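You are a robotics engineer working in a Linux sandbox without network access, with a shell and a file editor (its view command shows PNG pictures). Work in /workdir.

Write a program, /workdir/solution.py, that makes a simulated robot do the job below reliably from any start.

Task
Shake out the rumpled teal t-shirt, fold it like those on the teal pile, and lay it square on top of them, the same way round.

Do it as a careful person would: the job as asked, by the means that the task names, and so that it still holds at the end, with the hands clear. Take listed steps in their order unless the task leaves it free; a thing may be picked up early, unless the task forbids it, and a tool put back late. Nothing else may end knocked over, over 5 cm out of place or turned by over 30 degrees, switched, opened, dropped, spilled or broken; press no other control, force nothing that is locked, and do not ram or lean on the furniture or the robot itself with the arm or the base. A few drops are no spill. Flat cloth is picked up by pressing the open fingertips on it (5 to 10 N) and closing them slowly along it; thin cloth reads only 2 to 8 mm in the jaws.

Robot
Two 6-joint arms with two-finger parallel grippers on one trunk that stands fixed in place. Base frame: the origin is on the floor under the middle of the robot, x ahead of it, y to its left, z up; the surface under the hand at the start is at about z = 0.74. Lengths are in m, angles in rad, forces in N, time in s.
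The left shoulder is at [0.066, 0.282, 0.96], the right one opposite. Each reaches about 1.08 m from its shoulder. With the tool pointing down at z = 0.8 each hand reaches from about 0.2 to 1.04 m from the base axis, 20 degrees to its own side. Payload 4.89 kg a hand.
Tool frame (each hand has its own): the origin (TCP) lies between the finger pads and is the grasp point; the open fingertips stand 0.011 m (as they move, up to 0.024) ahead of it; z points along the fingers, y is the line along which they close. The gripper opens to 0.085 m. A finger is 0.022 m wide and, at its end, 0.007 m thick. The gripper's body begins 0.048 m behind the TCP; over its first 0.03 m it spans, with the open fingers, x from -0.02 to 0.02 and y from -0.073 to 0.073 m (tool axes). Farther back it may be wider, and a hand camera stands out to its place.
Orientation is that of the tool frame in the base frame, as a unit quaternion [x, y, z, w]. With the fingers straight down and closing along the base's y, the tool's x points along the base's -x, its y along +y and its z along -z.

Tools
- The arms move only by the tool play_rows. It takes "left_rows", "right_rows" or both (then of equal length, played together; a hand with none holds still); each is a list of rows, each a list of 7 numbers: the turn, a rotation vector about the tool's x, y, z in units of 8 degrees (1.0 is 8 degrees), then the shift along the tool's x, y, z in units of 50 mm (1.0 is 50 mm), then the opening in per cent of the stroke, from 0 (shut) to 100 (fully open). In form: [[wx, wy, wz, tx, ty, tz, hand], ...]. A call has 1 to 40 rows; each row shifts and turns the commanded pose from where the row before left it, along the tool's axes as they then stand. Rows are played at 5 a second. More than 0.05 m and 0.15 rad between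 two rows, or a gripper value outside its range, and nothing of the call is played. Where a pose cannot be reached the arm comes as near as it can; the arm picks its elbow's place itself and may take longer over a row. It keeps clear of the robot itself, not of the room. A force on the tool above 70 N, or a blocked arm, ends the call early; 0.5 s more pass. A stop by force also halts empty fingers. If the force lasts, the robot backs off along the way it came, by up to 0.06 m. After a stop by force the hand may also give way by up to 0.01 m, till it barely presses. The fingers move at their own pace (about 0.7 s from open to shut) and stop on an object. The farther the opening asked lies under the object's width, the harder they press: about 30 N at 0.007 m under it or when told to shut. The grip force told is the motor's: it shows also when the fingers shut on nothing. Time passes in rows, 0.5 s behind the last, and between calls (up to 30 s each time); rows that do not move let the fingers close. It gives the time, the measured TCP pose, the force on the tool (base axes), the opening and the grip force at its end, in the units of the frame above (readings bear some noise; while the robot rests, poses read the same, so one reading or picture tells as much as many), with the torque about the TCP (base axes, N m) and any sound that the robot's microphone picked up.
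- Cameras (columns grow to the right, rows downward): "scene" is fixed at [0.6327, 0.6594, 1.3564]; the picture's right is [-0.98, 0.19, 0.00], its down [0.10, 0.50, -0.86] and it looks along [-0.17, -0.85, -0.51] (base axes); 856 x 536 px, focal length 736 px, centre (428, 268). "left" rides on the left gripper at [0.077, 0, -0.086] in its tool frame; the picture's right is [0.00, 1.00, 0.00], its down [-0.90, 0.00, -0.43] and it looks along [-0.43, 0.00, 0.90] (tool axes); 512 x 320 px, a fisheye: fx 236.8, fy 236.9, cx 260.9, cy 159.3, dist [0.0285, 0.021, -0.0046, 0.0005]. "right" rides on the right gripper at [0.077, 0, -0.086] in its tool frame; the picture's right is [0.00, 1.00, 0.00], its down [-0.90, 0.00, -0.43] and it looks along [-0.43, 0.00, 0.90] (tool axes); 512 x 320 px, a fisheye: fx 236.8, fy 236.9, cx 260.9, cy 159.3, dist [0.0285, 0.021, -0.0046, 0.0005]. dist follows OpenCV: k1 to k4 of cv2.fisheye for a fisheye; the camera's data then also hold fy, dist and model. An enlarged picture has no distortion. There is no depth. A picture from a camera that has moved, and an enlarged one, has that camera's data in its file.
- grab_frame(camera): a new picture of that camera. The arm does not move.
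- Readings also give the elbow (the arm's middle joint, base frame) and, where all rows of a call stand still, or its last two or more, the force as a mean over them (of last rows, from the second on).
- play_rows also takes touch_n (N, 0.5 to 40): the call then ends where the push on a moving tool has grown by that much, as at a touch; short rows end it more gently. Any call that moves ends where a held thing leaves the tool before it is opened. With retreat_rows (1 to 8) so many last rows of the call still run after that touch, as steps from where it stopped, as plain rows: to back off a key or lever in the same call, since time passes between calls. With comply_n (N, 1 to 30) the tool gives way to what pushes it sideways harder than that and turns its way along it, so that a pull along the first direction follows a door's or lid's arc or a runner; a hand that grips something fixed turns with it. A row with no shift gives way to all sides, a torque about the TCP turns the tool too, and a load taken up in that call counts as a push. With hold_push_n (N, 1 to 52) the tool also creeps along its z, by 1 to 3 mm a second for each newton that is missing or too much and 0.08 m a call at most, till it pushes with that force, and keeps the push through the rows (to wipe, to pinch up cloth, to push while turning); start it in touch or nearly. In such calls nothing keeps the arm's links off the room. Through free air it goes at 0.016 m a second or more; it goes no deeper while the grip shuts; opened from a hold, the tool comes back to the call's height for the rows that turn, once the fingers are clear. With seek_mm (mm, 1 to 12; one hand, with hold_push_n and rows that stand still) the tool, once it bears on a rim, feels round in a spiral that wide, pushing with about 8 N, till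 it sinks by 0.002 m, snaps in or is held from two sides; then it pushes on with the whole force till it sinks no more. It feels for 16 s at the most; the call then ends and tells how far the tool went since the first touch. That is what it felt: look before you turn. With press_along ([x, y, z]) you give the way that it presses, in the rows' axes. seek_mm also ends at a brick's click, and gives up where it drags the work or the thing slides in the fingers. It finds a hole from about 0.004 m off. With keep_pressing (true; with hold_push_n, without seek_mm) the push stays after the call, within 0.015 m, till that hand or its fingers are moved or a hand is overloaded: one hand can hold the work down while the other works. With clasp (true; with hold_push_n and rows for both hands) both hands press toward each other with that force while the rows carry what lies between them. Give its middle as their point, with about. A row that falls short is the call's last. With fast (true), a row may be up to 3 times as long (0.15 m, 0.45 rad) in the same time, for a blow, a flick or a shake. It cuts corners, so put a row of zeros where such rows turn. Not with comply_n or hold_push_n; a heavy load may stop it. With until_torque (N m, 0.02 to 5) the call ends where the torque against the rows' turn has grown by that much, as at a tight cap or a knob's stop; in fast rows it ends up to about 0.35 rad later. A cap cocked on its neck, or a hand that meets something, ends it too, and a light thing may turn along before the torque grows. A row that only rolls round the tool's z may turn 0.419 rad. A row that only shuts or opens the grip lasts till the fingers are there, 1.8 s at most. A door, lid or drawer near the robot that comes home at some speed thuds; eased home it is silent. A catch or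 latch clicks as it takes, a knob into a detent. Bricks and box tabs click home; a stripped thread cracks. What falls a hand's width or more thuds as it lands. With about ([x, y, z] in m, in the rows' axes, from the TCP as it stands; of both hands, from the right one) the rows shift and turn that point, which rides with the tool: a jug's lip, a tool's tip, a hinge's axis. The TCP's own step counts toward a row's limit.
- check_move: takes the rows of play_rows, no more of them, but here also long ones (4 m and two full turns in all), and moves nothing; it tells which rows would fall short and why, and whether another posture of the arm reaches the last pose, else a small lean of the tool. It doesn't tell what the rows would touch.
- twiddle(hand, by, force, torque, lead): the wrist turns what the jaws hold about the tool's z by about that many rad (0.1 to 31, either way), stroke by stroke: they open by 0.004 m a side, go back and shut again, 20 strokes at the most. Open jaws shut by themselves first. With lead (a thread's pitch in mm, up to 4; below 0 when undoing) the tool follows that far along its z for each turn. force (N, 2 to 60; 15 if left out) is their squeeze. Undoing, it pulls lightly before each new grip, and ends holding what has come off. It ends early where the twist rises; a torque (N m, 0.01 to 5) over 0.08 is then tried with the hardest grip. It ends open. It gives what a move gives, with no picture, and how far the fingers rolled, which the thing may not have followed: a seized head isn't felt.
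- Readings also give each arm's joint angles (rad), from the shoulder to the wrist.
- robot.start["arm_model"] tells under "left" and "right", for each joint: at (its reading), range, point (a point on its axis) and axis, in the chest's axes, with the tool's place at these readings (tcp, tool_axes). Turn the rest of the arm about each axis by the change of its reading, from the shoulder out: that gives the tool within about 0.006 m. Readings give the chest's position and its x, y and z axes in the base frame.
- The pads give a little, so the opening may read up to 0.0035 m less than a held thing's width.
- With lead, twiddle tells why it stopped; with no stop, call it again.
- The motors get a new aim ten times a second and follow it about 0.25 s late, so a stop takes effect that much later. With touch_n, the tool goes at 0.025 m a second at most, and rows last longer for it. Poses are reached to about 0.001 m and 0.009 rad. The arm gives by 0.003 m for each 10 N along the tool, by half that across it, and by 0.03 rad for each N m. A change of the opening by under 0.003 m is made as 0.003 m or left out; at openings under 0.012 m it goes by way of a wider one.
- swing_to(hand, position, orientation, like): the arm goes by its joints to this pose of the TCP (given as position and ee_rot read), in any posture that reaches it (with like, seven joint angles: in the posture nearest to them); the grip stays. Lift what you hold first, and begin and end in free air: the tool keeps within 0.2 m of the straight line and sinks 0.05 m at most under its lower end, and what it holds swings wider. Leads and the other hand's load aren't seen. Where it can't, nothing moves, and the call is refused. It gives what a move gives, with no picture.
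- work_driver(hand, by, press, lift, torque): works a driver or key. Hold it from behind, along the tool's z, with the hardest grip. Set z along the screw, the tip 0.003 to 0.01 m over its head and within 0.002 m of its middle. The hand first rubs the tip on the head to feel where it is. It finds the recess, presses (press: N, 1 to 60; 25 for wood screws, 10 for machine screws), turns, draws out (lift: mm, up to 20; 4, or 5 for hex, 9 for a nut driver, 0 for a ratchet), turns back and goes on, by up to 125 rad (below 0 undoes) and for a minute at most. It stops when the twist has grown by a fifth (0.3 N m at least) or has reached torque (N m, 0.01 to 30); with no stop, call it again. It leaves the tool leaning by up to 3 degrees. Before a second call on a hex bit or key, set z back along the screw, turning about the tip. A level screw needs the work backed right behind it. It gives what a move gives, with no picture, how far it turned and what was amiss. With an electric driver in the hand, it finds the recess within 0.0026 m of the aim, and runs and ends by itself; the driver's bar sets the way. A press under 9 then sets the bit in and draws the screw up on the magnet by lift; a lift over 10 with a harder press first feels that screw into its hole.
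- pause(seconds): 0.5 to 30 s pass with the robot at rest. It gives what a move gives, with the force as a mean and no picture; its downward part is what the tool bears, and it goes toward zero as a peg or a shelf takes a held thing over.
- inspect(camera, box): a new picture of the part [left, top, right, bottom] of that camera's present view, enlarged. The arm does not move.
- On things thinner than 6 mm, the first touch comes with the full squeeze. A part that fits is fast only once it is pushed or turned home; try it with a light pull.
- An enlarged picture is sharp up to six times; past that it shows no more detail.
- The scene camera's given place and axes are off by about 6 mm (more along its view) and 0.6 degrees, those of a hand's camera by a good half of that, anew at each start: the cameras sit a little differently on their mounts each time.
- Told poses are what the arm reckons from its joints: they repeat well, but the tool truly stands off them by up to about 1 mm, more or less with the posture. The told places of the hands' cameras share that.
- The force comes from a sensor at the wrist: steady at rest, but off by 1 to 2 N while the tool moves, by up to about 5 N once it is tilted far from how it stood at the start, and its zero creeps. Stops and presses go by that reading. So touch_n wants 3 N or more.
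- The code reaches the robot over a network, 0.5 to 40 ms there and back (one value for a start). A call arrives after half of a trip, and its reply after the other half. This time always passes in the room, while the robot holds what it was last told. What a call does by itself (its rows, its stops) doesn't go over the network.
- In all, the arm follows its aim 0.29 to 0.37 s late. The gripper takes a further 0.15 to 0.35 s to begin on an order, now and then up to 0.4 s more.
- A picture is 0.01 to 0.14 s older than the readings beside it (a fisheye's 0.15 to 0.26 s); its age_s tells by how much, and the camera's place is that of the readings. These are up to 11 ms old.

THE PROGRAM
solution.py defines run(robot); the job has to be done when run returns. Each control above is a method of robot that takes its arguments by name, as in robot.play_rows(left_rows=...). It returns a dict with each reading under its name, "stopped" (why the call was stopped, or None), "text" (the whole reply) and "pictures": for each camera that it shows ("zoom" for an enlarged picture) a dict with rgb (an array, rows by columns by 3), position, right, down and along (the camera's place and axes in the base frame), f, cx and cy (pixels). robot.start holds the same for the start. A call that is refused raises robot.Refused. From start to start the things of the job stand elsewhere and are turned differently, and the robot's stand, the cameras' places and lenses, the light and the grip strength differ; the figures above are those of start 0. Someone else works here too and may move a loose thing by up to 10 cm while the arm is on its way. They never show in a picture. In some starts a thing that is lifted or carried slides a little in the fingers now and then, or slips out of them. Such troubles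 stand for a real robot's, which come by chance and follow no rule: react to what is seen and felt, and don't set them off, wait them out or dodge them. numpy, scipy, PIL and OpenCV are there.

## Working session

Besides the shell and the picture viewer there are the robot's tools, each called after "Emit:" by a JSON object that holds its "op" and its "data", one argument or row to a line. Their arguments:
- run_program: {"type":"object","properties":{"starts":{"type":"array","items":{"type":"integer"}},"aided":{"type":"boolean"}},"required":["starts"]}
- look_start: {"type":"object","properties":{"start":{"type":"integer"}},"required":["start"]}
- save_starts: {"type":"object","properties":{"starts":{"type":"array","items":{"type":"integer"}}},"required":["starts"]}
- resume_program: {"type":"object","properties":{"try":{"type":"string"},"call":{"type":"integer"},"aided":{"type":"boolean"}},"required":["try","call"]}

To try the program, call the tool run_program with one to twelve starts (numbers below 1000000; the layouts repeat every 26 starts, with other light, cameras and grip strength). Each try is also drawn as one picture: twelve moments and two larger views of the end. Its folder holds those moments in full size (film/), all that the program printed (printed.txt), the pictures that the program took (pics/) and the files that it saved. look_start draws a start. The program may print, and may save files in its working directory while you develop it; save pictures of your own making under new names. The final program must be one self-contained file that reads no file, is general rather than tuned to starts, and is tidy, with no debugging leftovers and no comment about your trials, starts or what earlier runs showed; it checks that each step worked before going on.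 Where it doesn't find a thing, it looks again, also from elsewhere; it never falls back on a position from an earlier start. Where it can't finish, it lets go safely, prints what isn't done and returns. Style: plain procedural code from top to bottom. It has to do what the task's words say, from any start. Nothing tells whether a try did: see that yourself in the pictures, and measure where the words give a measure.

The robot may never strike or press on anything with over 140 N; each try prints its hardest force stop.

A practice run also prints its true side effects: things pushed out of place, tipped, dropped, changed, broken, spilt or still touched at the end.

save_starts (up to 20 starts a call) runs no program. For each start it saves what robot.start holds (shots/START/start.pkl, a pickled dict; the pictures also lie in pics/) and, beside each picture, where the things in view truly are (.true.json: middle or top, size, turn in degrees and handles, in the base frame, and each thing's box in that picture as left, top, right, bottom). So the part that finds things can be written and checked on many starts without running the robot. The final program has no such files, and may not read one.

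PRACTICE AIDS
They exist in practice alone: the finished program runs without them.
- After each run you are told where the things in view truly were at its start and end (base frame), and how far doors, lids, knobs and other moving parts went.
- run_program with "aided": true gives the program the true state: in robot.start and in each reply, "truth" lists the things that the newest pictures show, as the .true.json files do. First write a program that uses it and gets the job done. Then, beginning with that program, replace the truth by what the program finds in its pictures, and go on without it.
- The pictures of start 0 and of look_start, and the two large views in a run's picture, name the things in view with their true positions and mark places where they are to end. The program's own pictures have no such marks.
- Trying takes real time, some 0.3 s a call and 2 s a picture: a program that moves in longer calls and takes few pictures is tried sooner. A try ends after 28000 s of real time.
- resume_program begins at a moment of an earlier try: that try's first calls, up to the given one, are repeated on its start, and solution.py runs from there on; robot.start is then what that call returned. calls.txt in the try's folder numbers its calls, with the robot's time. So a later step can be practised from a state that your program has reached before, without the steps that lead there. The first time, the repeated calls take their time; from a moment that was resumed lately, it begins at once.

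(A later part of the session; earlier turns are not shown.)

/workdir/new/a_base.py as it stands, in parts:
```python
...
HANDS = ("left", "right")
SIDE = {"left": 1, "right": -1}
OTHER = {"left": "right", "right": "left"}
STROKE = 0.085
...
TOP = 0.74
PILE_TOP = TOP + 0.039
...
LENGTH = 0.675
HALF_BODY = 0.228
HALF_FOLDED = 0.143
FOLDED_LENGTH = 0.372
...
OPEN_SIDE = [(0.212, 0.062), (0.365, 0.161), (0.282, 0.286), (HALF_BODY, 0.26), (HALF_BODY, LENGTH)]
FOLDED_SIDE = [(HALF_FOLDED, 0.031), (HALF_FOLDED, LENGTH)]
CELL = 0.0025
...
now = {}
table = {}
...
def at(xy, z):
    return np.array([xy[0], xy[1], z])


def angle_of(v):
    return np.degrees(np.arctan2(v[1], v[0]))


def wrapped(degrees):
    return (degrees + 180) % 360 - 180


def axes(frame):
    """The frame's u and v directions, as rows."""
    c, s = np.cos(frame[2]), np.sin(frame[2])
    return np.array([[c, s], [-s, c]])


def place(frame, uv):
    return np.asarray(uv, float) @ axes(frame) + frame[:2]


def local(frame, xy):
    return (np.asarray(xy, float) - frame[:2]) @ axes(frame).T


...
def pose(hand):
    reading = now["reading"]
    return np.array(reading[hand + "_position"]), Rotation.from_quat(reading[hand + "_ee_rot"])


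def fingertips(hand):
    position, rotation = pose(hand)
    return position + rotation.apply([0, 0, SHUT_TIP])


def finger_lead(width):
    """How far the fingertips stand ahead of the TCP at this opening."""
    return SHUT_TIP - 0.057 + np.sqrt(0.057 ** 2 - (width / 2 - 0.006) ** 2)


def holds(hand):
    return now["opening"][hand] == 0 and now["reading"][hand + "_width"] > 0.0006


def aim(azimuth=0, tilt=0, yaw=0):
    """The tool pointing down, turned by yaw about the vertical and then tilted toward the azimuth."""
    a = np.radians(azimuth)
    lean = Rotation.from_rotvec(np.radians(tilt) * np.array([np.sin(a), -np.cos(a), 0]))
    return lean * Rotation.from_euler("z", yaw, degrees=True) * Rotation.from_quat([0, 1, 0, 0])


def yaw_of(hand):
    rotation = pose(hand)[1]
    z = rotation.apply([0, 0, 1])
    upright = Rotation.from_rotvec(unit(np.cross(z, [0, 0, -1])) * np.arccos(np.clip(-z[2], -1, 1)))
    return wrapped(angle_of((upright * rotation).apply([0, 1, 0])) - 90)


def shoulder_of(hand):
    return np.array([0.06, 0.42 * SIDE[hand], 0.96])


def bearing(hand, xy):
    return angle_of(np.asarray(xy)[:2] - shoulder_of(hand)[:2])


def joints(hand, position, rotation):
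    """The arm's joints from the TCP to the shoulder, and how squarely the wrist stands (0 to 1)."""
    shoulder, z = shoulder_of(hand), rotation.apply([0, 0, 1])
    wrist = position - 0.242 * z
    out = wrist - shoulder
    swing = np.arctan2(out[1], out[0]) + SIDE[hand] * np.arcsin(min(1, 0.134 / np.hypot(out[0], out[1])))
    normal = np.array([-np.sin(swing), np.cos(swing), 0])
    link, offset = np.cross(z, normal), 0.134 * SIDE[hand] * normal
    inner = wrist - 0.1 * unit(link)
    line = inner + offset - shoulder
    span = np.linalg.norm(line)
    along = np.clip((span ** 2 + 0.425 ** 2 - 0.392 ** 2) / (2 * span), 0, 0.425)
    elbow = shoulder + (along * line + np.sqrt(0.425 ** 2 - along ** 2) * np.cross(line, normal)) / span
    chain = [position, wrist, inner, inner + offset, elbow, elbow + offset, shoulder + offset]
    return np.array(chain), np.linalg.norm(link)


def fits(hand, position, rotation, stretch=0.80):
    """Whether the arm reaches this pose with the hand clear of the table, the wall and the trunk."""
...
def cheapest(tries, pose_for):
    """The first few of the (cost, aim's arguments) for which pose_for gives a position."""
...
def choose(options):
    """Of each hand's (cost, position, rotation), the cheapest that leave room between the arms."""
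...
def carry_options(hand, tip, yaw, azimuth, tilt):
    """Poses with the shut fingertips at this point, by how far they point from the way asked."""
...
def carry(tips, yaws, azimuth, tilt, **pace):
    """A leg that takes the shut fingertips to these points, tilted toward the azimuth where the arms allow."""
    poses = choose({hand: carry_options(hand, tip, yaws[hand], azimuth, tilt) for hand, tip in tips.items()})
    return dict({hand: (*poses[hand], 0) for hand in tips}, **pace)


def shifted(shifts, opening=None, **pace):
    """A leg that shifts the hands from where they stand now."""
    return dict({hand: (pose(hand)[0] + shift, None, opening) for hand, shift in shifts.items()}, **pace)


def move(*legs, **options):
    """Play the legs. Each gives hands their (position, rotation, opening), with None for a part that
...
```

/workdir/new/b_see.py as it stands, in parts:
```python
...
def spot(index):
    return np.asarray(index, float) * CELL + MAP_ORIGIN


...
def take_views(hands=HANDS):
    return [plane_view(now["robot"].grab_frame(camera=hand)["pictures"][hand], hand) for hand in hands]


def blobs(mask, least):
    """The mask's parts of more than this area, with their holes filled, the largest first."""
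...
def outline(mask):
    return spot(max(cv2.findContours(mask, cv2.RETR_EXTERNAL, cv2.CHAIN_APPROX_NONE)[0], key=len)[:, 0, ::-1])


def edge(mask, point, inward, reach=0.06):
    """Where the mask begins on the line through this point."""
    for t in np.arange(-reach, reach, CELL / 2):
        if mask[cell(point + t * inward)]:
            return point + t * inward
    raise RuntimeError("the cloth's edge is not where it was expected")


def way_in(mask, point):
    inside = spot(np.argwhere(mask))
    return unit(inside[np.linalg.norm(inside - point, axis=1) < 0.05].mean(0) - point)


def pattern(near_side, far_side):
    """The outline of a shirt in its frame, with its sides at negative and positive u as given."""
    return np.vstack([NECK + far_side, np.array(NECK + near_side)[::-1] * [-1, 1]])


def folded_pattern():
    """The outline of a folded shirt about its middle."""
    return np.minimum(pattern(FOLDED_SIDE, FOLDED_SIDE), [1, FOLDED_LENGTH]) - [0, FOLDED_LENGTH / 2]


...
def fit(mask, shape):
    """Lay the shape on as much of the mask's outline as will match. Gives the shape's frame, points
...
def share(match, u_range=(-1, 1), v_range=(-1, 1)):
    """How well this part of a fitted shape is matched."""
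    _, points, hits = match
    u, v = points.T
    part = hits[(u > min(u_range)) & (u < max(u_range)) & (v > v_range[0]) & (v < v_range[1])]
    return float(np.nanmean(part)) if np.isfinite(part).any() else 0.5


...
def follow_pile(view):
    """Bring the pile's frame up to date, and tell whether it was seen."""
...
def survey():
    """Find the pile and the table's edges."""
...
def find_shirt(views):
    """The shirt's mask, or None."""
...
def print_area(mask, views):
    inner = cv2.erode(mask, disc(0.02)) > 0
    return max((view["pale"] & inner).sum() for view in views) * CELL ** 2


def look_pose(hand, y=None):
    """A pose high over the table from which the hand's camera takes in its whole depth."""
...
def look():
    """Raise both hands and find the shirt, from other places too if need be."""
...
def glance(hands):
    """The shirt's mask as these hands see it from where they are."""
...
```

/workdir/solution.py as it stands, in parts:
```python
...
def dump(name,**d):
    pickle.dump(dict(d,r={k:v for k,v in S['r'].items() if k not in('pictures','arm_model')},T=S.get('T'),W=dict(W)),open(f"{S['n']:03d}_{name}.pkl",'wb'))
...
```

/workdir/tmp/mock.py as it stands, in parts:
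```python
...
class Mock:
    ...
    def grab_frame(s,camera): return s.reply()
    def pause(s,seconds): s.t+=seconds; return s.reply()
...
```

```bash
cd /workdir/new; sed -i 's/elbow, elbow + offset, shoulder + offset\]/elbow, elbow - offset, shoulder - offset]/' a_base.py; cat > c_cloth.py <<'E'
# ---------------------------------------------------------------- handling cloth

def tips_at(xy, z, rotation, width):
    """The TCP's position that puts the fingertips, this far apart, about this point at this height."""
    along = rotation.apply([0, 0, 1])
    return at(xy, z + 0.007 * np.hypot(along[0], along[1])) - along * finger_lead(width)


def pinch_options(hand, point, inward, yaw):
    """Poses that have both fingertips on the table and close about along this way."""
    def pose_for(rotation):
        low, high = at(point + 0.015 * inward, TOP + 0.02), at(point + 0.015 * inward, TOP + 0.08)
        return low if fits(hand, low, rotation) and fits(hand, high, rotation, 0.812) else None

    wish = bearing(hand, point) if yaw is None else yaw
    square = (angle_of(inward) - wish) % 180 - 90 + wish
    tries = [(1.5 * abs(skew) + 0.8 * abs(tilt) + 0.1 * abs(turned - wish), (turned, tilt, turned))
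             for skew in range(-50, 51, 10) for tilt in range(-40, 36, 5)
             for turned in square + skew + np.array([-180, 0, 180]) if abs(turned - wish) < 115]
    return cheapest(tries, pose_for)


def pinch_poses(spots, yaws=None):
    options = {hand: [(0, *pose(hand))] for hand in HANDS}
    for hand, (point, inward) in spots.items():
        options[hand] = pinch_options(hand, point, inward, yaws and yaws[hand])
    poses = choose(options)
    return {hand: poses[hand][1] for hand in spots}


def pinch(spots, bite=0.035, margin=0.015, yaws=None, floor=TOP):
    """Pinch cloth off the table and give the grips' places. A spot is a point and the way into the
    cloth from it. One finger comes down `bite` past the point and nearly stays there; the other
    comes down `margin` before it and sweeps the cloth up."""
    rotations = pinch_poses(spots, yaws)
    width = bite + margin
    floor -= 0.0005 * min(now["misses"], 3)
    starts, slides = {}, {}
    for hand, (point, inward) in spots.items():
        closing = rotations[hand].apply([0, 1, 0])[:2]
        starts[hand] = point + inward * (bite - margin) / 2
        slides[hand] = closing * np.sign(closing @ inward) * 0.4 * width

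    def leg(height, ordered, still_open, rows=1):
        return dict({hand: (tips_at(starts[hand] + slides[hand] * (1 - still_open), floor + height, rotation, width * still_open),
                            rotation, 100 * ordered * width / STROKE) for hand, rotation in rotations.items()}, rows=rows)

    move(leg(0.07, 1, 1), fast=True)
    move(leg(0.012, 1, 1, 2), leg(0.0005, 1, 1, 2), leg(0.0002, 0.75, 1), leg(0.0005, 0.5, 0.9),
         leg(0.0005, 0.25, 0.7), leg(0.0005, 0, 0.45), leg(0.001, 0, 0.15), leg(0.001, 0, 0))
    if not all(holds(hand) for hand in spots):
        now["misses"] += 1
        release({hand: -inward for hand, (_, inward) in spots.items()}, 0.02)
        raise RuntimeError("a pinch caught no cloth")
    now["misses"] = 0
    return {hand: starts[hand] + slides[hand] for hand in spots}


def release(ways, run=0.03):
    """Open the hands and draw them off low along these ways, which smooths the pinched cloth."""
    def leg(out, up, opening, rows=1):
        return shifted({hand: at(way * out, up) for hand, way in ways.items()}, opening, rows=rows)

    move(leg(0, 0, 15), leg(0, 0.002, 30), leg(0.3 * run, 0.004, 30), leg(run, 0.01, 30, 2), leg(run + 0.01, 0.08, 30, 2))


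def abreast(span, x, y, height):
    return {hand: np.array([x, y + SIDE[hand] * span / 2, TOP + height]) for hand in HANDS}


def hang(span, x, y, height, closing):
    """Lift the cloth by both grips and bring the hands abreast, with their jaws closing along the
    held edge (closing = 0) or across it (90). Gives the hands' yaws."""
    left, right = fingertips("left"), fingertips("right")
    swing = wrapped(90 - angle_of(left - right))
    before = {hand: yaw_of(hand) for hand in HANDS}
    yaws = {hand: 90 * np.sign(np.clip(before[hand] + swing, -179, 179) + 0.01) if closing else 0 for hand in HANDS}
    middle = ((left + right) / 2 + [x, y, TOP + height]) / 2 + [0, 0, 0.08]
    reach = (np.linalg.norm(left - right) + span) / 4 * np.array([np.sin(np.radians(swing / 2)), np.cos(np.radians(swing / 2)), 0])
    move(shifted({hand: [0, 0, 0.06] for hand in HANDS}),
         carry({hand: middle + SIDE[hand] * reach for hand in HANDS},
               {hand: (before[hand] + yaws[hand]) / 2 for hand in HANDS}, 0, 10, step=0.08),
         carry(abreast(span, x, y, height), yaws, 0, 15, step=0.08), fast=True)
    return yaws


def shake(span, x, y, height, yaws):
    ahead, back = (carry(abreast(span, x + out, y, height), yaws, 0, 15, rows=2) for out in (0.13, 0))
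    move(ahead, back, ahead, back, dict(back, rows=3), fast=True)


def tighten(most):
    """Draw the hands apart until the held edge is taut, and give their distance."""
    now["reading"] = now["robot"].pause(seconds=0.5)
    move(shifted({hand: [0, SIDE[hand] * most / 2, 0] for hand in HANDS}, step=0.004), touch_n=4)
    if not all(holds(hand) for hand in HANDS):
        raise RuntimeError("the cloth slipped")
    return fingertips("left")[1] - fingertips("right")[1] - 0.004


def touch_down_x(end, drop):
    """Where cloth that hangs this far must meet the table, to lie straight when the hands end at `end`."""
    return max(end - drop - 0.12, 0.25)


def lay_away(span, y, drop, end, yaws):
    """Lay the hanging cloth on the table, moving away from the robot, and let go."""
    start = fingertips("left")[0]
    lead = np.clip(end - start - drop, 0, 0.08)
    last = choose({hand: carry_options(hand, tip, yaws[hand], 0, 0) for hand, tip in abreast(span, end + 0.025, y, 0.013).items()})
    tilt = max(np.degrees(np.arccos(-rotation.apply([0, 0, 1])[2])) for _, rotation in last.values())
    move(carry(abreast(span, start + 0.08 + lead, y, drop - 0.04), yaws, 0, 15, step=0.07),
         carry(abreast(span, end - 0.04, y, 0.06), yaws, 0, tilt, step=0.07),
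         carry(abreast(span, end, y, 0.013), yaws, 0, tilt, rows=2), fast=True)
    release({hand: np.array([1.0, 0]) if yaws[hand] else np.array([0.0, SIDE[hand]]) for hand in HANDS}, 0.025)


# ---------------------------------------------------------------- shaking the shirt out

def loose_corner(mask, views):
    """A corner to begin with: a heap's farthest tip, or else a sleeve that sticks out at one side."""
    solid = blobs(mask & ~np.any([view["pale"] for view in views], 0), 0.003)
    rim = outline(solid[0] if solid else mask)
    reach = np.min([np.linalg.norm(rim - shoulder_of(hand)[:2], axis=1) for hand in HANDS], 0)
    rim = rim[(rim[:, 0] > table["near"] + 0.02) & (rim[:, 0] < table["far"] - 0.16) & (reach < 0.95)]
    if not len(rim):
        raise RuntimeError("the shirt is out of reach")
    out = rim - spot(np.argwhere(mask).mean(0))
    if mask.sum() * CELL ** 2 < 0.11:
        return rim[np.argmax(np.linalg.norm(out, axis=1) - 0.3 * out[:, 0])]
    return min((rim[np.argmax(out @ [-0.5, 0.87 * s])] for s in (1, -1)), key=lambda corner: corner[0])


def trail(hand):
    """Shake the shirt by one hand and trail it along the table. Gives what was its lowest point, the
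    way into the cloth there, and that point's distance from the grip."""
    other, s = OTHER[hand], SIDE[hand]
    x = max(table["near"] + 0.17, 0.5)
    y = s * max(s * table["mid"] - 0.2, 0.42 - np.sqrt(0.8 ** 2 - (x - 0.06) ** 2))
    top, end = np.array([x, y, TOP + 0.83]), np.array([x, y + 0.58 * s, TOP + 0.27])
    aside = (np.array([0.45, table["mid"] - 0.55 * s, 1.15]), aim(), 100)
    rise = max(0.0, TOP + 0.36 - pose(hand)[0][2])
    if holds(other):
        move(shifted({hand: [0, 0, rise]}), dict(shifted({hand: [0, 0, rise + 0.06]}, rows=3), **{other: (None, None, 100)}), fast=True)
        rise = 0
    high, low = (carry({hand: top - [0, 0, dip]}, {hand: bearing(hand, top)}, bearing(hand, top), 60, rows=2) for dip in (0, 0.13))
    move(dict(shifted({hand: [0, 0, 0.7 * rise]}), **{other: aside}), high, low, high, high, fast=True)
    move(carry({hand: end}, {hand: bearing(hand, end)}, bearing(hand, end) - 20 * s, 40, step=0.085),
         {other: look_pose(other, y - 0.1 * s)}, fast=True)
    while True:
        mask = glance([other])
        rim, grip = outline(mask), fingertips(hand)
        tip = rim[np.argmin(rim[:, 1] * s)]
        run = np.linalg.norm(tip - grip[:2])
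        if run > 0.36 or grip[2] < TOP + 0.16:
            return tip, way_in(mask, tip), run + 0.65 * (grip[2] - TOP) + 0.02
        move(shifted({hand: [0, 0.13 * s, -0.14]}))


def spread_by_corners(hand):
    """Pass the held shirt from lowest point to lowest point, and lay it out by two far corners."""
    for _ in range(3):
        tip, inward, size = trail(hand)
        hand = OTHER[hand]
        pinch({hand: (tip, inward)})
        if size > 0.66:
            break
    span, end = min(size - 0.05, 0.73), min(table["far"] - 0.14, 0.98)
    x = touch_down_x(end, 0.44)
    yaws = hang(span, x, table["mid"], 0.51, 0)
    shake(span, x, table["mid"], 0.51, yaws)
    lay_away(span, table["mid"], 0.47, end, yaws)


def shoulder_spots(mask, match):
    """A spot on each shoulder, as far out as it lies free."""
    frame, down = match[0], axes(match[0])[1]
    spots = []
    for s in (1, -1):
        free = 0.1
        while free < 0.21 and share(match, (s * (free - 0.01), s * (free + 0.02)), (-1, 0.09)) > 0.35:
            free += 0.01
        u = np.clip(free - 0.04, 0.1, 0.16)
        spots.append((edge(mask, place(frame, (s * u, 0.45 * (u - 0.075))), down, 0.03), down))
    return sorted(spots, key=lambda one: -one[0][1])


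def collar_y():
    """Where the collar is to lie when the shirt lies across in front of the robot."""
    return max(place(table["pile"], folded_pattern())[:, 1].max() + 0.06, -0.43)


def spread_by_shoulders(mask, match):
    """Shake the shirt by its shoulders, change the left hand to the hem's right corner, and lay the
    shirt out by that side, which puts its collar to the right."""
    spots = shoulder_spots(mask, match)
    try:
        pinch_poses(dict(zip(HANDS, spots)))
    except RuntimeError:
        spots.reverse()
    grips = pinch(dict(zip(HANDS, spots)), bite=0.03)
    span = np.linalg.norm(grips["left"] - grips["right"])
    y, hem_x, end = min(table["mid"] + 0.15, 0.2), max(table["near"] + 0.07, 0.36), min(table["far"] - 0.17, 0.97)
    yaws = hang(span, hem_x - 0.07, y, 0.67, 90)
    shake(span, hem_x - 0.07, y, 0.67, yaws)
    move(carry(abreast(span, hem_x + 0.07, y, 0.6), yaws, 0, 20, step=0.07),
         carry(abreast(span, end, y, 0.72 - (end - hem_x)), yaws, 0, 30, step=0.07), fast=True)
    move({"left": (None, None, 100), "rows": 3},
         dict(carry({"right": fingertips("right") + [-0.03, -0.2, 0]}, yaws, 0, 30), left=look_pose("left", y - 0.05), step=0.08), fast=True)

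    mask = glance(["left"])
    rim = outline(mask)
    rim = rim[(rim[:, 0] > table["near"] + 0.02) & (rim[:, 0] < max(rim[:, 0].min(), table["near"]) + 0.14)]
    corner = rim[np.argmin(rim @ [0.7, 0.7])]
    pinch({"left": (corner, way_in(mask, corner))})

    end = min(table["far"] - 0.14, 1.01)
    x, y = touch_down_x(end, 0.55), collar_y() + 0.355
    yaws = hang(0.52, x, y, 0.6, 0)
    shake(0.52, x, y, 0.6, yaws)
    lay_away(tighten(0.14), y, 0.55, end, yaws)


def turn_over(mask, match, offset):
    """Lift the shirt along a line this far from its middle, on its near side, and lay it down the other
    way up. What lay beyond that line ends folded on top, along the far edge."""
    frame = match[0]
    across, down = axes(frame)
    seam = place(frame, (-HALF_BODY, LENGTH - 0.05))
    seam_u = local(frame, edge(mask, seam, across))[0] if seam[0] > table["near"] + 0.02 else -HALF_BODY
    hem_u = np.clip(seam_u + HALF_BODY, -0.015, 0.03) - offset
    shoulder = edge(mask, place(frame, (-offset, 0.04)), down) + 0.018 * down
    hem = edge(mask, place(frame, (hem_u, LENGTH)), -down) - 0.016 * down
    grips = pinch({"left": (hem, across), "right": (shoulder, across)}, 0.02, 0.02, {"left": -90, "right": 90})
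    span = np.linalg.norm(grips["left"] - grips["right"])
    drop, end = offset + 0.365, min(table["far"] - 0.14, 0.83 + offset)
    y = collar_y() + 0.055 + span / 2
    yaws = hang(span - 0.008, touch_down_x(end, drop), y, drop + 0.04, 90)
    lay_away(tighten(0.06), y, drop, end, yaws)


# ---------------------------------------------------------------- folding

def fold_near_side(mask, match):
    """Draw the shirt toward the robot by its near cuff and hem corner, and fold that side in."""
    frame = match[0]
    across, down = axes(frame)
    sleeve_u = max(-0.33, (table["near"] + 0.03 - place(frame, (0, 0.14))[0]) / across[0])
    cuff = edge(mask, place(frame, (sleeve_u, 0.65 * -sleeve_u - 0.075)), down)
    hem_v = local(frame, edge(mask, place(frame, (-0.18, LENGTH)), -down))[1]
    corner = edge(mask, place(frame, (-HALF_BODY, hem_v - 0.016)), across)
    creases = {hand: local(frame, edge(mask, place(frame, (HALF_FOLDED, v)), -across))[0] - 2 * HALF_FOLDED
               for hand, v in (("right", 0.12), ("left", hem_v - 0.07))}
    grips = pinch({"right": (cuff, down), "left": (corner, across)}, bite=0.024, yaws={"right": 0, "left": 90})
    yaws = {hand: yaw_of(hand) for hand in HANDS}
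    wanted = np.clip(0.48, table["near"] + 0.03, table["near"] + 0.22)
    pull = across * min(0, wanted - place(frame, [(-HALF_FOLDED, 0), (-HALF_FOLDED, LENGTH)])[:, 0].min())
    shortfall = {"right": 0.035, "left": 0.005}

    def over(part, **pace):
        tips = {}
        for hand, grip in grips.items():
            arm = creases[hand] - local(frame, grip)[0]
            height = 0.012 + 0.006 * part + 0.85 * arm * (1 - abs(2 * part - 1))
            tips[hand] = at(grip + pull + across * part * (2 * arm - shortfall[hand]), TOP + height)
        return carry(tips, yaws, angle_of(-across), 50 * part, **pace)

    move(shifted({hand: [0, 0, 0.008] for hand in HANDS}), over(0, step=0.03), *[over(part, rows=3) for part in (0.25, 0.5, 0.75, 1)])
    release({hand: across for hand in HANDS})


def fold_collar_over(mask, match):
    """Lift the collar end by its corners, see where the hem has come to lie, and lay the collar past it."""
    frame = match[0]
    across, down = axes(frame)
    spots = {}
    for hand, s in (("left", -1), ("right", 1)):
        side = edge(mask, place(frame, (s * HALF_FOLDED, 0.08)), -s * across)
        spots[hand] = edge(mask, side - s * 0.022 * across - 0.055 * down, down), down
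    grips = pinch(spots, bite=0.032, yaws={"left": 0, "right": 0})
    yaws = {hand: yaw_of(hand) for hand in HANDS}
    held = {hand: local(frame, grip) for hand, grip in grips.items()}
    middle = (held["left"] + held["right"]) / 2
    held = {hand: (uv - middle) * [1.015, 1] for hand, uv in held.items()}

    far_x = place(frame, (HALF_FOLDED, LENGTH))[0]
    hem_y = np.sqrt(1.06 ** 2 - (far_x - 0.02 - shoulder_of("right")[0]) ** 2) + shoulder_of("right")[1] - 0.075
    back = max(0, place(frame, (0, LENGTH))[1] - hem_y)
    for_lift = [(0.05, 0.08), (LENGTH - 0.46 - middle[1] - back, 0.27)]
    move(*[carry({hand: at(place(frame, middle + held[hand] + [0, ahead]), TOP + height) for hand in HANDS}, yaws, 0, 0, step=0.04)
           for ahead, height in for_lift])

    mask = glance(HANDS)
    hem = np.mean([edge(mask, place(frame, (u, LENGTH - back)), -down, 0.12) for u in (-0.08, 0.08)], 0)
    sides = [edge(mask, hem - 0.06 * down + s * HALF_FOLDED * across, -s * across) for s in (-1, 1)]
    hem = np.r_[np.mean(sides, 0) + 0.06 * down, frame[2]]
    path = [(-0.26, 0.28, 10), (-0.075, 0.27, 20), (0.01, 0.15, 30), (0.04, 0.07, 40), (0.052, 0.025, 45)]
    move(*[carry({hand: at(place(hem, held[hand] * [1, -1] + [middle[0], past]), TOP + height) for hand in HANDS},
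                 yaws, angle_of(-down), tilt, step=0.04) for past, height, tilt in path])
    release({hand: down for hand in HANDS})


def folded_frame(mask):
    """The frame about the middle of the folded shirt, and its width and length."""
    frame = fit(mask, folded_pattern())[0]
    if np.cos(frame[2]) > 0:
        frame[2] += np.pi
    frame[2] %= 2 * np.pi
    across, down = axes(frame)
    sides = [np.mean([local(frame, edge(mask, place(frame, (s * HALF_FOLDED, v)), -s * across))[0] for v in (-0.1, 0, 0.1)]) for s in (-1, 1)]
    ends = [np.mean([local(frame, edge(mask, place(frame, (u, s * FOLDED_LENGTH / 2)), -s * down, 0.09))[1] for u in (-0.075, 0.075)]) for s in (-1, 1)]
    return np.r_[place(frame, (np.mean(sides), np.mean(ends))), frame[2]], sides[1] - sides[0], ends[1] - ends[0]


def overhang(mask, frame, half_width, first_v, last_v):
    """How far the mask sticks out of this rectangle."""
    u, v = local(frame, outline(mask)).T
    return max(np.abs(u).max() - half_width, first_v - v.min(), v.max() - last_v)


def next_step(stage):
    """Look at the shirt, check that the last step worked, take the step that is due and name its result."""
    for hand in HANDS:
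        if holds(hand):
            spread_by_corners(hand)
            return "spread"
    mask, views = look()
    face_up = print_area(mask, views) > 0.0004

    if stage == "folded" and face_up:
        frame, width, length = folded_frame(mask)
        if (abs(width - 2 * HALF_FOLDED) < 0.03 and abs(length - FOLDED_LENGTH) < 0.04
                and overhang(mask, frame, width / 2, -length / 2, length / 2) < 0.03):
            return "checked"
    if stage == "both sides in":
        match = fit(mask, pattern(FOLDED_SIDE, FOLDED_SIDE))
        if abs(match[0][2]) < 0.3 and share(match) > 0.6 and overhang(mask, match[0], HALF_FOLDED, 0, LENGTH) < 0.025:
            fold_collar_over(mask, match)
            return "folded"
    if stage == "far side in" and not face_up:
        match = fit(mask, pattern(OPEN_SIDE, FOLDED_SIDE))
        if (abs(match[0][2]) < 0.3 and near_side_flat(match) and share(match, (-1, -0.24)) > 0.3
                and share(match, (0.1, 1)) > 0.5):
            fold_near_side(mask, match)
            return "both sides in"

    match = fit(mask, pattern(OPEN_SIDE, OPEN_SIDE))
    neck_free = share(match, (-0.11, 0.11), (-1, 0.05)) > 0.65
    if neck_free and abs(match[0][2]) < 0.5 and near_side_flat(match):
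        turn_over(mask, match, 0.153 if face_up else 0.175)
        return "far side in" if face_up else "spread"
    if neck_free:
        spread_by_shoulders(mask, match)
        return "spread"
    corner = loose_corner(mask, views)
    hand = "left" if corner[1] > table["mid"] - 0.05 else "right"
    pinch({hand: (corner, way_in(mask, corner))}, bite=0.05, margin=0.01)
    spread_by_corners(hand)
    return "spread"


def near_side_flat(match):
    return (share(match, (-0.2, -0.08), (-1, 0.08)) > 0.5 and share(match, (-0.25, -0.2), (0.4, 0.66)) > 0.4
            and share(match, (-0.22, -0.05), (0.65, 1)) > 0.4)


E
cat > d_pile.py <<'E'
# ---------------------------------------------------------------- the pile

def beside(hand, pile, side, clear, height, along=0.0):
    """The open hand upright at one long side of the pile, both fingers along it."""
    across = axes(pile)[0]
    rotation = aim(angle_of(-side * across), 6, np.degrees(pile[2]) - 180)
    tips = at(place(pile, (side * (HALF_FOLDED + 0.011 + clear), along)), TOP + 0.004 + height)
    return tips - rotation.apply([0, 0, finger_lead(STROKE)]), rotation, 100


def at_sides(sides, pile, clear, height=0.0, **pace):
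    """A leg with these hands at these sides of the pile; two hands stand a little staggered."""
    stagger = 0.035 * (len(sides) - 1)
    return dict({hand: beside(hand, pile, side, clear, height, -stagger * side) for hand, side in sides.items()}, **pace)


def come_down_beside(sides):
    move(at_sides(sides, table["pile"], 0.03, 0.085), fast=True)
    move(at_sides(sides, table["pile"], 0.03, 0.05))
    move(at_sides(sides, table["pile"], 0.03, step=0.005), touch_n=10)
    if now["reading"]["stopped"]:
        move(shifted({hand: [0, 0, 0.06] for hand in sides}))
        raise RuntimeError("a hand came down on something beside the pile")


def look_at_pile(hand, y):
    """Look down on the pile from over this y and see that it stands where it should."""
    move({h: look_pose(h, y + 0.5 * SIDE[h] * (h != hand)) for h in HANDS}, fast=True)
    view = take_views([hand])[0]
    if not follow_pile(view):
        raise RuntimeError("the pile is not where it should be")
    return view


def push_pile(y):
    """Slide the pile sideways with the right hand."""
    goal = np.r_[table["pile"][0], y, table["pile"][2]]
    sides = {"right": -np.sign(y - table["pile"][1])}
    come_down_beside(sides)
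    move(at_sides(sides, table["pile"], 0, rows=3), at_sides(sides, goal, 0, step=0.02))
    table["pile"] = goal
    move(at_sides(sides, goal, 0.02, rows=2), at_sides(sides, goal, 0.03, 0.085))


def turn_pile(goal):
    """Hold the pile between both hands and slide and turn it to this frame."""
    start = table["pile"]
    come_down_beside(SIDE)
    move(at_sides(SIDE, start, 0.004, rows=4))
    for clear in np.arange(0.001, -0.013, -0.0015):
        move(at_sides(SIDE, start, clear))
        if min(np.linalg.norm(now["reading"][hand + "_wrist_force"][:2]) for hand in HANDS) > 5:
            break
    for parts in np.linspace(0, 1, 19)[1:].reshape(3, -1):
        move(*[at_sides(SIDE, start + (goal - start) * part, clear) for part in parts])
        table["pile"] = start + (goal - start) * parts[-1]
    move(at_sides(SIDE, goal, 0.02, rows=2), at_sides(SIDE, goal, 0.025, 0.085))


def bring_pile(frame, length):
    """Set the pile the same way round as the folded shirt, just beyond the shirt's fold."""
    goal = np.r_[place(frame, (0, length / 2 + 0.05 + FOLDED_LENGTH / 2)), frame[2]]
    if goal[1] - 0.06 > table["pile"][1] + 0.01:
        push_pile(goal[1] - 0.06)
        look_at_pile("right", table["pile"][1])
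    turn_pile(goal)


def draw_onto_pile(y):
    """Pinch the shirt's fold with both hands and draw the shirt along onto the pile."""
    mask = find_shirt([look_at_pile("left", y)])
    if mask is None:
        raise RuntimeError("the folded shirt was not found")
    frame, width, length = folded_frame(mask)
    down = axes(frame)[1]
    spots = {hand: (edge(mask, place(frame, (SIDE[hand] * (width / 2 - 0.03), length / 2)), -down), -down) for hand in HANDS}
    grips = pinch(spots, 0.033, 0.017, {"left": 0, "right": 0}, TOP + 0.002)
    turned = np.degrees(table["pile"][2] - frame[2])
    yaws = {hand: yaw_of(hand) + turned for hand in HANDS}
    ends = {hand: place(table["pile"], local(frame, grip) * [1.01, 1]) for hand, grip in grips.items()}

    def along(part, height, **pace):
        tips = {hand: at(grips[hand] + (ends[hand] - grips[hand]) * part, PILE_TOP + height) for hand in HANDS}
        return carry(tips, yaws, angle_of(-down), 20 * part, **pace)

    move(along(0.04, 0.022, rows=3), *[along(part, 0.022, step=0.025) for part in (0.33, 0.66, 0.97)], along(1, 0.012, rows=2))
    release({hand: axes(table["pile"])[1] for hand in HANDS}, 0.025)


def return_pile(home):
    """Turn and slide the pile back to where it stood."""
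    look_at_pile("right", table["pile"][1])
    if abs(table["pile"][2] - home[2]) > 0.1:
        turn_pile(np.r_[home[0], max(table["pile"][1], home[1]), home[2]])
        look_at_pile("right", table["pile"][1])
    if abs(table["pile"][1] - home[1]) > 0.01:
        push_pile(home[1])
        look_at_pile("right", home[1])


# ---------------------------------------------------------------- the job

def fold_shirt():
    stage, trouble = "heaped", "it did not come out neat"
    for _ in range(24):
        try:
            stage = next_step(stage)
        except RuntimeError as error:
            trouble = error
        if stage == "checked":
            return
    raise RuntimeError(f"the shirt is not folded: {trouble}")


def stack_shirt():
    frame, _, length = folded_frame(glance(HANDS))
    home = table["pile"]
    bring_pile(frame, length)
    draw_onto_pile(place(frame, (0, length / 2))[1])
    return_pile(home)


def let_go():
    """Put down whatever is still held and take both hands clear."""
    holding = [hand for hand in HANDS if holds(hand)]
    if holding:
        move(shifted({hand: [0, 0, min(0, TOP + 0.1 - pose(hand)[0][2])] for hand in holding}))
    move(shifted({hand: [0, 0, 0] for hand in HANDS}, 50), shifted({hand: [0, 0, 0.05] for hand in HANDS}))
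    move({hand: look_pose(hand) for hand in HANDS})


def run(robot):
    now.update(robot=robot, reading=robot.start, opening={hand: 100 for hand in HANDS}, misses=0)
    try:
        survey()
        fold_shirt()
        stack_shirt()
    except (RuntimeError, robot.Refused) as trouble:
        print("Not done:", trouble)
        let_go()
E
cat > dev.py <<'E'


# ======== dev only
import time as _time, pickle as _pickle, sys as _sys, traceback as _tb
_D={'n':0,'t0':_time.time(),'T':None,'limit':330}
def say(*a):
    with open('log.txt','a') as f: print(*a,file=f)
def _who():
    f=_sys._getframe(2); names=[]
    while f and len(names)<3:
        if f.f_code.co_name not in ('move','wrapper','<listcomp>','call'): names.append(f.f_code.co_name)
        f=f.f_back
    return '<'.join(names[:2])
class _Stop(BaseException): pass
class _Spy:
    def __init__(s,robot): s.robot=robot; s.start=robot.start; s.Refused=robot.Refused
    def __getattr__(s,name):
        def call(**kw):
            r=getattr(s.robot,name)(**kw); _D['n']+=1
            for t in (r.get('truth') or []):
                if 'neck' in t: _D['T']=t
            if 'left_position' in r:
                n=max(len(kw.get(h+'_rows',[])) for h in HANDS)
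                o=f"{_D['n']:3d} {_who()}[{n}] t={r['clock']} R{_time.time()-_D['t0']:.0f}"
                for h in HANDS: o+=f" | {h[0]} {np.round(r[h+'_position'],3).tolist()} F{r[h+'_wrist_force']} w{r[h+'_width']}"
                say(o)
                if r['stopped']: say('      STOP',r['stopped'][:110])
                for l in r['text'].split('\n'):
                    if not l.startswith(('clock','left_','right_','chest','left joints','right joints','stopped in','stops so far')): say('      >',l[:200])
                if r['clock']>_D['limit']: now['reading']=r; raise _Stop()
            return r
        return call
def _snap():
    if not _D.get('mock'): now['robot'].grab_frame(camera='scene')
def _wrap(name,before=None,after=None,show=False):
    inner=globals()[name]
    def wrapper(*a,**k):
        if before: before(*a,**k)
        try: out=inner(*a,**k)
        except RuntimeError as e:
            if show: say('!!',name,e)
            raise
        if after: after(out,*a,**k)
        return out
    globals()[name]=wrapper
def _dump(views,*a,**k):
    if _D.get('mock'): return
    _pickle.dump(dict(pics={v['hand']:v['picture'] for v in views},reading={k:v for k,v in now['reading'].items() if k not in('pictures','arm_model')},T=_D['T'],table=dict(table)),open(f"{_D['n']:03d}_look.pkl",'wb'))
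    if _D['T']: say('      T',_D['n'],_D['T']['own_corners'],_D['T']['neck'],_D['T']['lies_open'])
def _fit(out,mask,shape):
    if shape[:,1].min()<-0.1: say('   fit folded',np.round(out[0],3),round(share(out),2)); return
    say('   fit',len(shape),np.round(out[0],3),'all %.2f neck %.2f'%(share(out),share(out,(-.11,.11),(-1,.05))),*['| sh %.2f sl %.2f seam %.2f hem %.2f'%(share(out,(s*.08,s*.2),(-1,.08)),share(out,(s*.24,s)),share(out,(s*.14,s*.25),(.4,.66)),share(out,(s*.05,s*.22),(.65,1))) for s in (-1,1)])
_wrap('take_views',after=_dump); _wrap('fit',after=_fit)
for _n in ('survey',): _wrap(_n,after=lambda *a:say(table),show=True)
for _n in ('print_area','folded_frame','overhang','tighten','trail'): _wrap(_n,after=lambda out,*a,_n=_n,**k:say('  ',_n,out))
_wrap('pinch',before=lambda spots,*a,**k:say('   pinch',{h:(np.round(p,3).tolist(),round(angle_of(d))) for h,(p,d) in spots.items()}),after=lambda *a,**k:say('   yaws',[round(yaw_of(h)) for h in HANDS]))
_wrap('release',before=lambda *a,**k:_snap())
_wrap('lay_away',before=lambda *a,**k:_snap())
for _n in ('spread_by_corners','spread_by_shoulders','turn_over','fold_near_side','fold_collar_over','bring_pile','draw_onto_pile','return_pile'): _wrap(_n,before=lambda *a,_n=_n,**k:say('==',_n,_D['n'],[x for x in a if isinstance(x,(float,str))]))
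_wrap('next_step',after=lambda out,*a:say('->',out),show=True); _wrap('stack_shirt',show=True)
_run=run
def run(robot):
    _D['t0']=_time.time(); _D['n']=0
    try: _main(_Spy(robot))
    except _Stop: say('time is up')
    except Exception: say(_tb.format_exc()); raise
_main=_run
E
cat > ../mk.sh <<'E'
cd /workdir/new; cat a_base.py b_see.py c_cloth.py d_pile.py > ../core.py; cat ../core.py dev.py $1 > ../solution.py; cd ..; python3 -c "import solution"; wc -l core.py
E
sh ../mk.sh
```

```text
1006 core.py
```

```bash
cd /workdir && ls && cat mk.sh && wc -l new/* && cat new/a_base.py
```

```text
core.py
mk.sh
new
pics
runs
shots
solution.py
src
start0
tmp
cd /workdir/new; cat a_base.py b_see.py c_cloth.py d_pile.py > ../core.py; cat ../core.py dev.py $1 > ../solution.py; cd ..; python3 -c "import solution"; wc -l core.py
  242 new/a_base.py
  258 new/b_see.py
  366 new/c_cloth.py
  140 new/d_pile.py
   67 new/dev.py
 1073 total
"""Shake out a rumpled t-shirt, fold it like those on the pile and lay it square on top of them.

The shirt is hung by its corners, its shoulders and its sides until it lies flat. Its sides are
folded in and its collar half is folded over. Only one hand reaches the pile where it stands, so
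the pile is slid up to the folded shirt, both hands draw the shirt onto it, and it is slid back.

A frame is (x, y, angle) on the table; its u runs across a shirt and its v from collar to hem.
"""
import cv2
import numpy as np
from scipy.ndimage import gaussian_filter1d
from scipy.spatial import cKDTree
from scipy.spatial.transform import Rotation

HANDS = ("left", "right")
SIDE = {"left": 1, "right": -1}
OTHER = {"left": "right", "right": "left"}
STROKE = 0.085
SHUT_TIP = 0.024

TOP = 0.74
PILE_TOP = TOP + 0.039
TABLE_DEPTH = 0.70

LENGTH = 0.675
HALF_BODY = 0.228
HALF_FOLDED = 0.143
FOLDED_LENGTH = 0.372
NECK = [(0.02, 0.02), (0.05, 0.012), (0.075, 0)]
OPEN_SIDE = [(0.212, 0.062), (0.365, 0.161), (0.282, 0.286), (HALF_BODY, 0.26), (HALF_BODY, LENGTH)]
FOLDED_SIDE = [(HALF_FOLDED, 0.031), (HALF_FOLDED, LENGTH)]

CELL = 0.0025
MAP_ORIGIN = np.array([0.0, -1.1])
MAP_X, MAP_Y = np.meshgrid(np.arange(0.0, 1.3, CELL), np.arange(-1.1, 0.95, CELL), indexing="ij")

now = {}
table = {}


# ---------------------------------------------------------------- plane geometry

def unit(v):
    return np.asarray(v, float) / (np.linalg.norm(v) + 1e-12)


def at(xy, z):
    return np.array([xy[0], xy[1], z])


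def angle_of(v):
    return np.degrees(np.arctan2(v[1], v[0]))


def wrapped(degrees):
    return (degrees + 180) % 360 - 180


def axes(frame):
    """The frame's u and v directions, as rows."""
    c, s = np.cos(frame[2]), np.sin(frame[2])
    return np.array([[c, s], [-s, c]])


def place(frame, uv):
    return np.asarray(uv, float) @ axes(frame) + frame[:2]


def local(frame, xy):
    return (np.asarray(xy, float) - frame[:2]) @ axes(frame).T


# ---------------------------------------------------------------- the arms

def pose(hand):
    reading = now["reading"]
    return np.array(reading[hand + "_position"]), Rotation.from_quat(reading[hand + "_ee_rot"])


def fingertips(hand):
    position, rotation = pose(hand)
    return position + rotation.apply([0, 0, SHUT_TIP])


def finger_lead(width):
    """How far the fingertips stand ahead of the TCP at this opening."""
    return SHUT_TIP - 0.057 + np.sqrt(0.057 ** 2 - (width / 2 - 0.006) ** 2)


def holds(hand):
    return now["opening"][hand] == 0 and now["reading"][hand + "_width"] > 0.0006


def aim(azimuth=0, tilt=0, yaw=0):
    """The tool pointing down, turned by yaw about the vertical and then tilted toward the azimuth."""
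    a = np.radians(azimuth)
    lean = Rotation.from_rotvec(np.radians(tilt) * np.array([np.sin(a), -np.cos(a), 0]))
    return lean * Rotation.from_euler("z", yaw, degrees=True) * Rotation.from_quat([0, 1, 0, 0])


def yaw_of(hand):
    rotation = pose(hand)[1]
    z = rotation.apply([0, 0, 1])
    upright = Rotation.from_rotvec(unit(np.cross(z, [0, 0, -1])) * np.arccos(np.clip(-z[2], -1, 1)))
    return wrapped(angle_of((upright * rotation).apply([0, 1, 0])) - 90)


def shoulder_of(hand):
    return np.array([0.06, 0.42 * SIDE[hand], 0.96])


def bearing(hand, xy):
    return angle_of(np.asarray(xy)[:2] - shoulder_of(hand)[:2])


def joints(hand, position, rotation):
    """The arm's joints from the TCP to the shoulder, and how squarely the wrist stands (0 to 1)."""
    shoulder, z = shoulder_of(hand), rotation.apply([0, 0, 1])
    wrist = position - 0.242 * z
    out = wrist - shoulder
    swing = np.arctan2(out[1], out[0]) + SIDE[hand] * np.arcsin(min(1, 0.134 / np.hypot(out[0], out[1])))
    normal = np.array([-np.sin(swing), np.cos(swing), 0])
    link, offset = np.cross(z, normal), 0.134 * SIDE[hand] * normal
    inner = wrist - 0.1 * unit(link)
    line = inner + offset - shoulder
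    span = np.linalg.norm(line)
    along = np.clip((span ** 2 + 0.425 ** 2 - 0.392 ** 2) / (2 * span), 0, 0.425)
    elbow = shoulder + (along * line + np.sqrt(0.425 ** 2 - along ** 2) * np.cross(line, normal)) / span
    chain = [position, wrist, inner, inner + offset, elbow, elbow - offset, shoulder - offset]
    return np.array(chain), np.linalg.norm(link)


def fits(hand, position, rotation, stretch=0.80):
    """Whether the arm reaches this pose with the hand clear of the table, the wall and the trunk."""
    chain, squareness = joints(hand, position, rotation)
    shoulder = shoulder_of(hand)
    body = position + rotation.apply([[0, 0, -0.06], [0, 0, -0.3], [0.04, 0, -0.086]])
    rim = position + rotation.apply([[0.11, 0.025, -0.065], [0.11, -0.025, -0.065], [0, 0.07, -0.05],
                                     [0, -0.07, -0.05], [-0.08, 0, -0.13]])
    return (0.24 < np.linalg.norm(chain[3] - shoulder) < stretch and squareness > 0.35
            and np.linalg.norm(chain[1, :2] - shoulder[:2]) > 0.19
            and rotation.apply([1, 0, 0]) @ unit(chain[1] - chain[2]) < 0.87
            and body[:, 0].max() < table["far"] - 0.135
            and rim[:, 2].min() > TOP + 0.008 and rim[np.argmin(rim[:, 2]), 0] > 0.15)


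def skeleton(hand, position, rotation):
    chain = joints(hand, position, rotation)[0]
    links = chain[:-1] + np.linspace(0, 1, 7)[:, None, None] * np.diff(chain, axis=0)
    return np.vstack([links.reshape(-1, 3), position + rotation.apply([0.065, 0, -0.086])])


def arm_gap(a, b):
    return float(np.sqrt(((a[:, None] - b) ** 2).sum(-1).min()))


def cheapest(tries, pose_for):
    """The first few of the (cost, aim's arguments) for which pose_for gives a position."""
    found = []
    for cost, angles in sorted(tries):
        rotation = aim(*angles)
        position = pose_for(rotation)
        if position is not None:
            found.append((cost, position, rotation))
        if len(found) == 24:
            break
    return found


def choose(options):
    """Of each hand's (cost, position, rotation), the cheapest that leave room between the arms."""
    if not all(options.values()):
        raise RuntimeError("a place is out of reach")
    if len(options) == 1:
        return {hand: found[0][1:] for hand, found in options.items()}
    left, right = ([(cost, (p, r), skeleton(hand, p, r)) for cost, p, r in options[hand]] for hand in HANDS)
    a, b = min(((a, b) for a in left for b in right),
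               key=lambda pair: pair[0][0] + pair[1][0] + 2000 * max(0, 0.17 - arm_gap(pair[0][2], pair[1][2])))
    if arm_gap(a[2], b[2]) < 0.13:
        raise RuntimeError("the arms are in each other's way")
    return {"left": a[1], "right": b[1]}


def carry_options(hand, tip, yaw, azimuth, tilt):
    """Poses with the shut fingertips at this point, by how far they point from the way asked."""
    def pose_for(rotation):
        position = tip - rotation.apply([0, 0, SHUT_TIP])
        return position if fits(hand, position, rotation) else None

    wish = np.radians(tilt)
    tries = [(0, (azimuth, tilt, yaw)), (abs(tilt), (0, 0, yaw))]
    for swerve in range(-180, 180, 15):
        for lean in np.radians(range(10, 101, 10)):
            nearness = np.cos(lean) * np.cos(wish) + np.sin(lean) * np.sin(wish) * np.cos(np.radians(swerve))
            tries.append((np.degrees(np.arccos(min(1, nearness))), (azimuth + swerve, np.degrees(lean), yaw)))
    return cheapest(tries, pose_for)


def carry(tips, yaws, azimuth, tilt, **pace):
    """A leg that takes the shut fingertips to these points, tilted toward the azimuth where the arms allow."""
    poses = choose({hand: carry_options(hand, tip, yaws[hand], azimuth, tilt) for hand, tip in tips.items()})
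    return dict({hand: (*poses[hand], 0) for hand in tips}, **pace)


def shifted(shifts, opening=None, **pace):
    """A leg that shifts the hands from where they stand now."""
    return dict({hand: (pose(hand)[0] + shift, None, opening) for hand, shift in shifts.items()}, **pace)


def move(*legs, **options):
    """Play the legs. Each gives hands their (position, rotation, opening), with None for a part that
    stays, and may ask for a least number of "rows" or a longest "step"."""
    poses = {hand: pose(hand) for hand in HANDS if any(hand in leg for leg in legs)}
    rows = {hand: [] for hand in poses}
    pace = 2.9 if options.get("fast") else 0.97
    for leg in legs:
        count, changes = leg.get("rows", 1), {}
        for hand, (position, rotation) in poses.items():
            goal, heading, opening = leg.get(hand, (None, None, None))
            shift = np.zeros(3) if goal is None else goal - position
            spin = np.zeros(3) if heading is None else (rotation.inv() * heading).as_rotvec()
            now["opening"][hand] = now["opening"][hand] if opening is None else opening
            count = max(count, np.linalg.norm(shift) / leg.get("step", 0.05 * pace), np.linalg.norm(spin) / (0.15 * pace))
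            changes[hand] = shift, spin
        count = int(np.ceil(count))
        for hand, (shift, spin) in changes.items():
            position, rotation = poses[hand]
            for i in range(count):
                step = (rotation * Rotation.from_rotvec(spin * i / count)).inv().apply(shift / count)
                rows[hand].append([float(a) for a in (*np.degrees(spin / count) / 8, *step / 0.05, now["opening"][hand])])
            poses[hand] = position + shift, rotation * Rotation.from_rotvec(spin)
    for first in range(0, max(map(len, rows.values())), 40):
        part = {hand + "_rows": played[first:first + 40] for hand, played in rows.items()}
        now["reading"] = now["robot"].play_rows(**part, **options)
        if now["reading"]["stopped"] and "touch_n" in options:
            return
        if now["reading"]["stopped"]:
            raise RuntimeError(now["reading"]["stopped"])
    if any(np.linalg.norm(pose(hand)[0] - goal) > 0.06 for hand, (goal, _) in poses.items()):
        raise RuntimeError("a hand fell short of its place")
```

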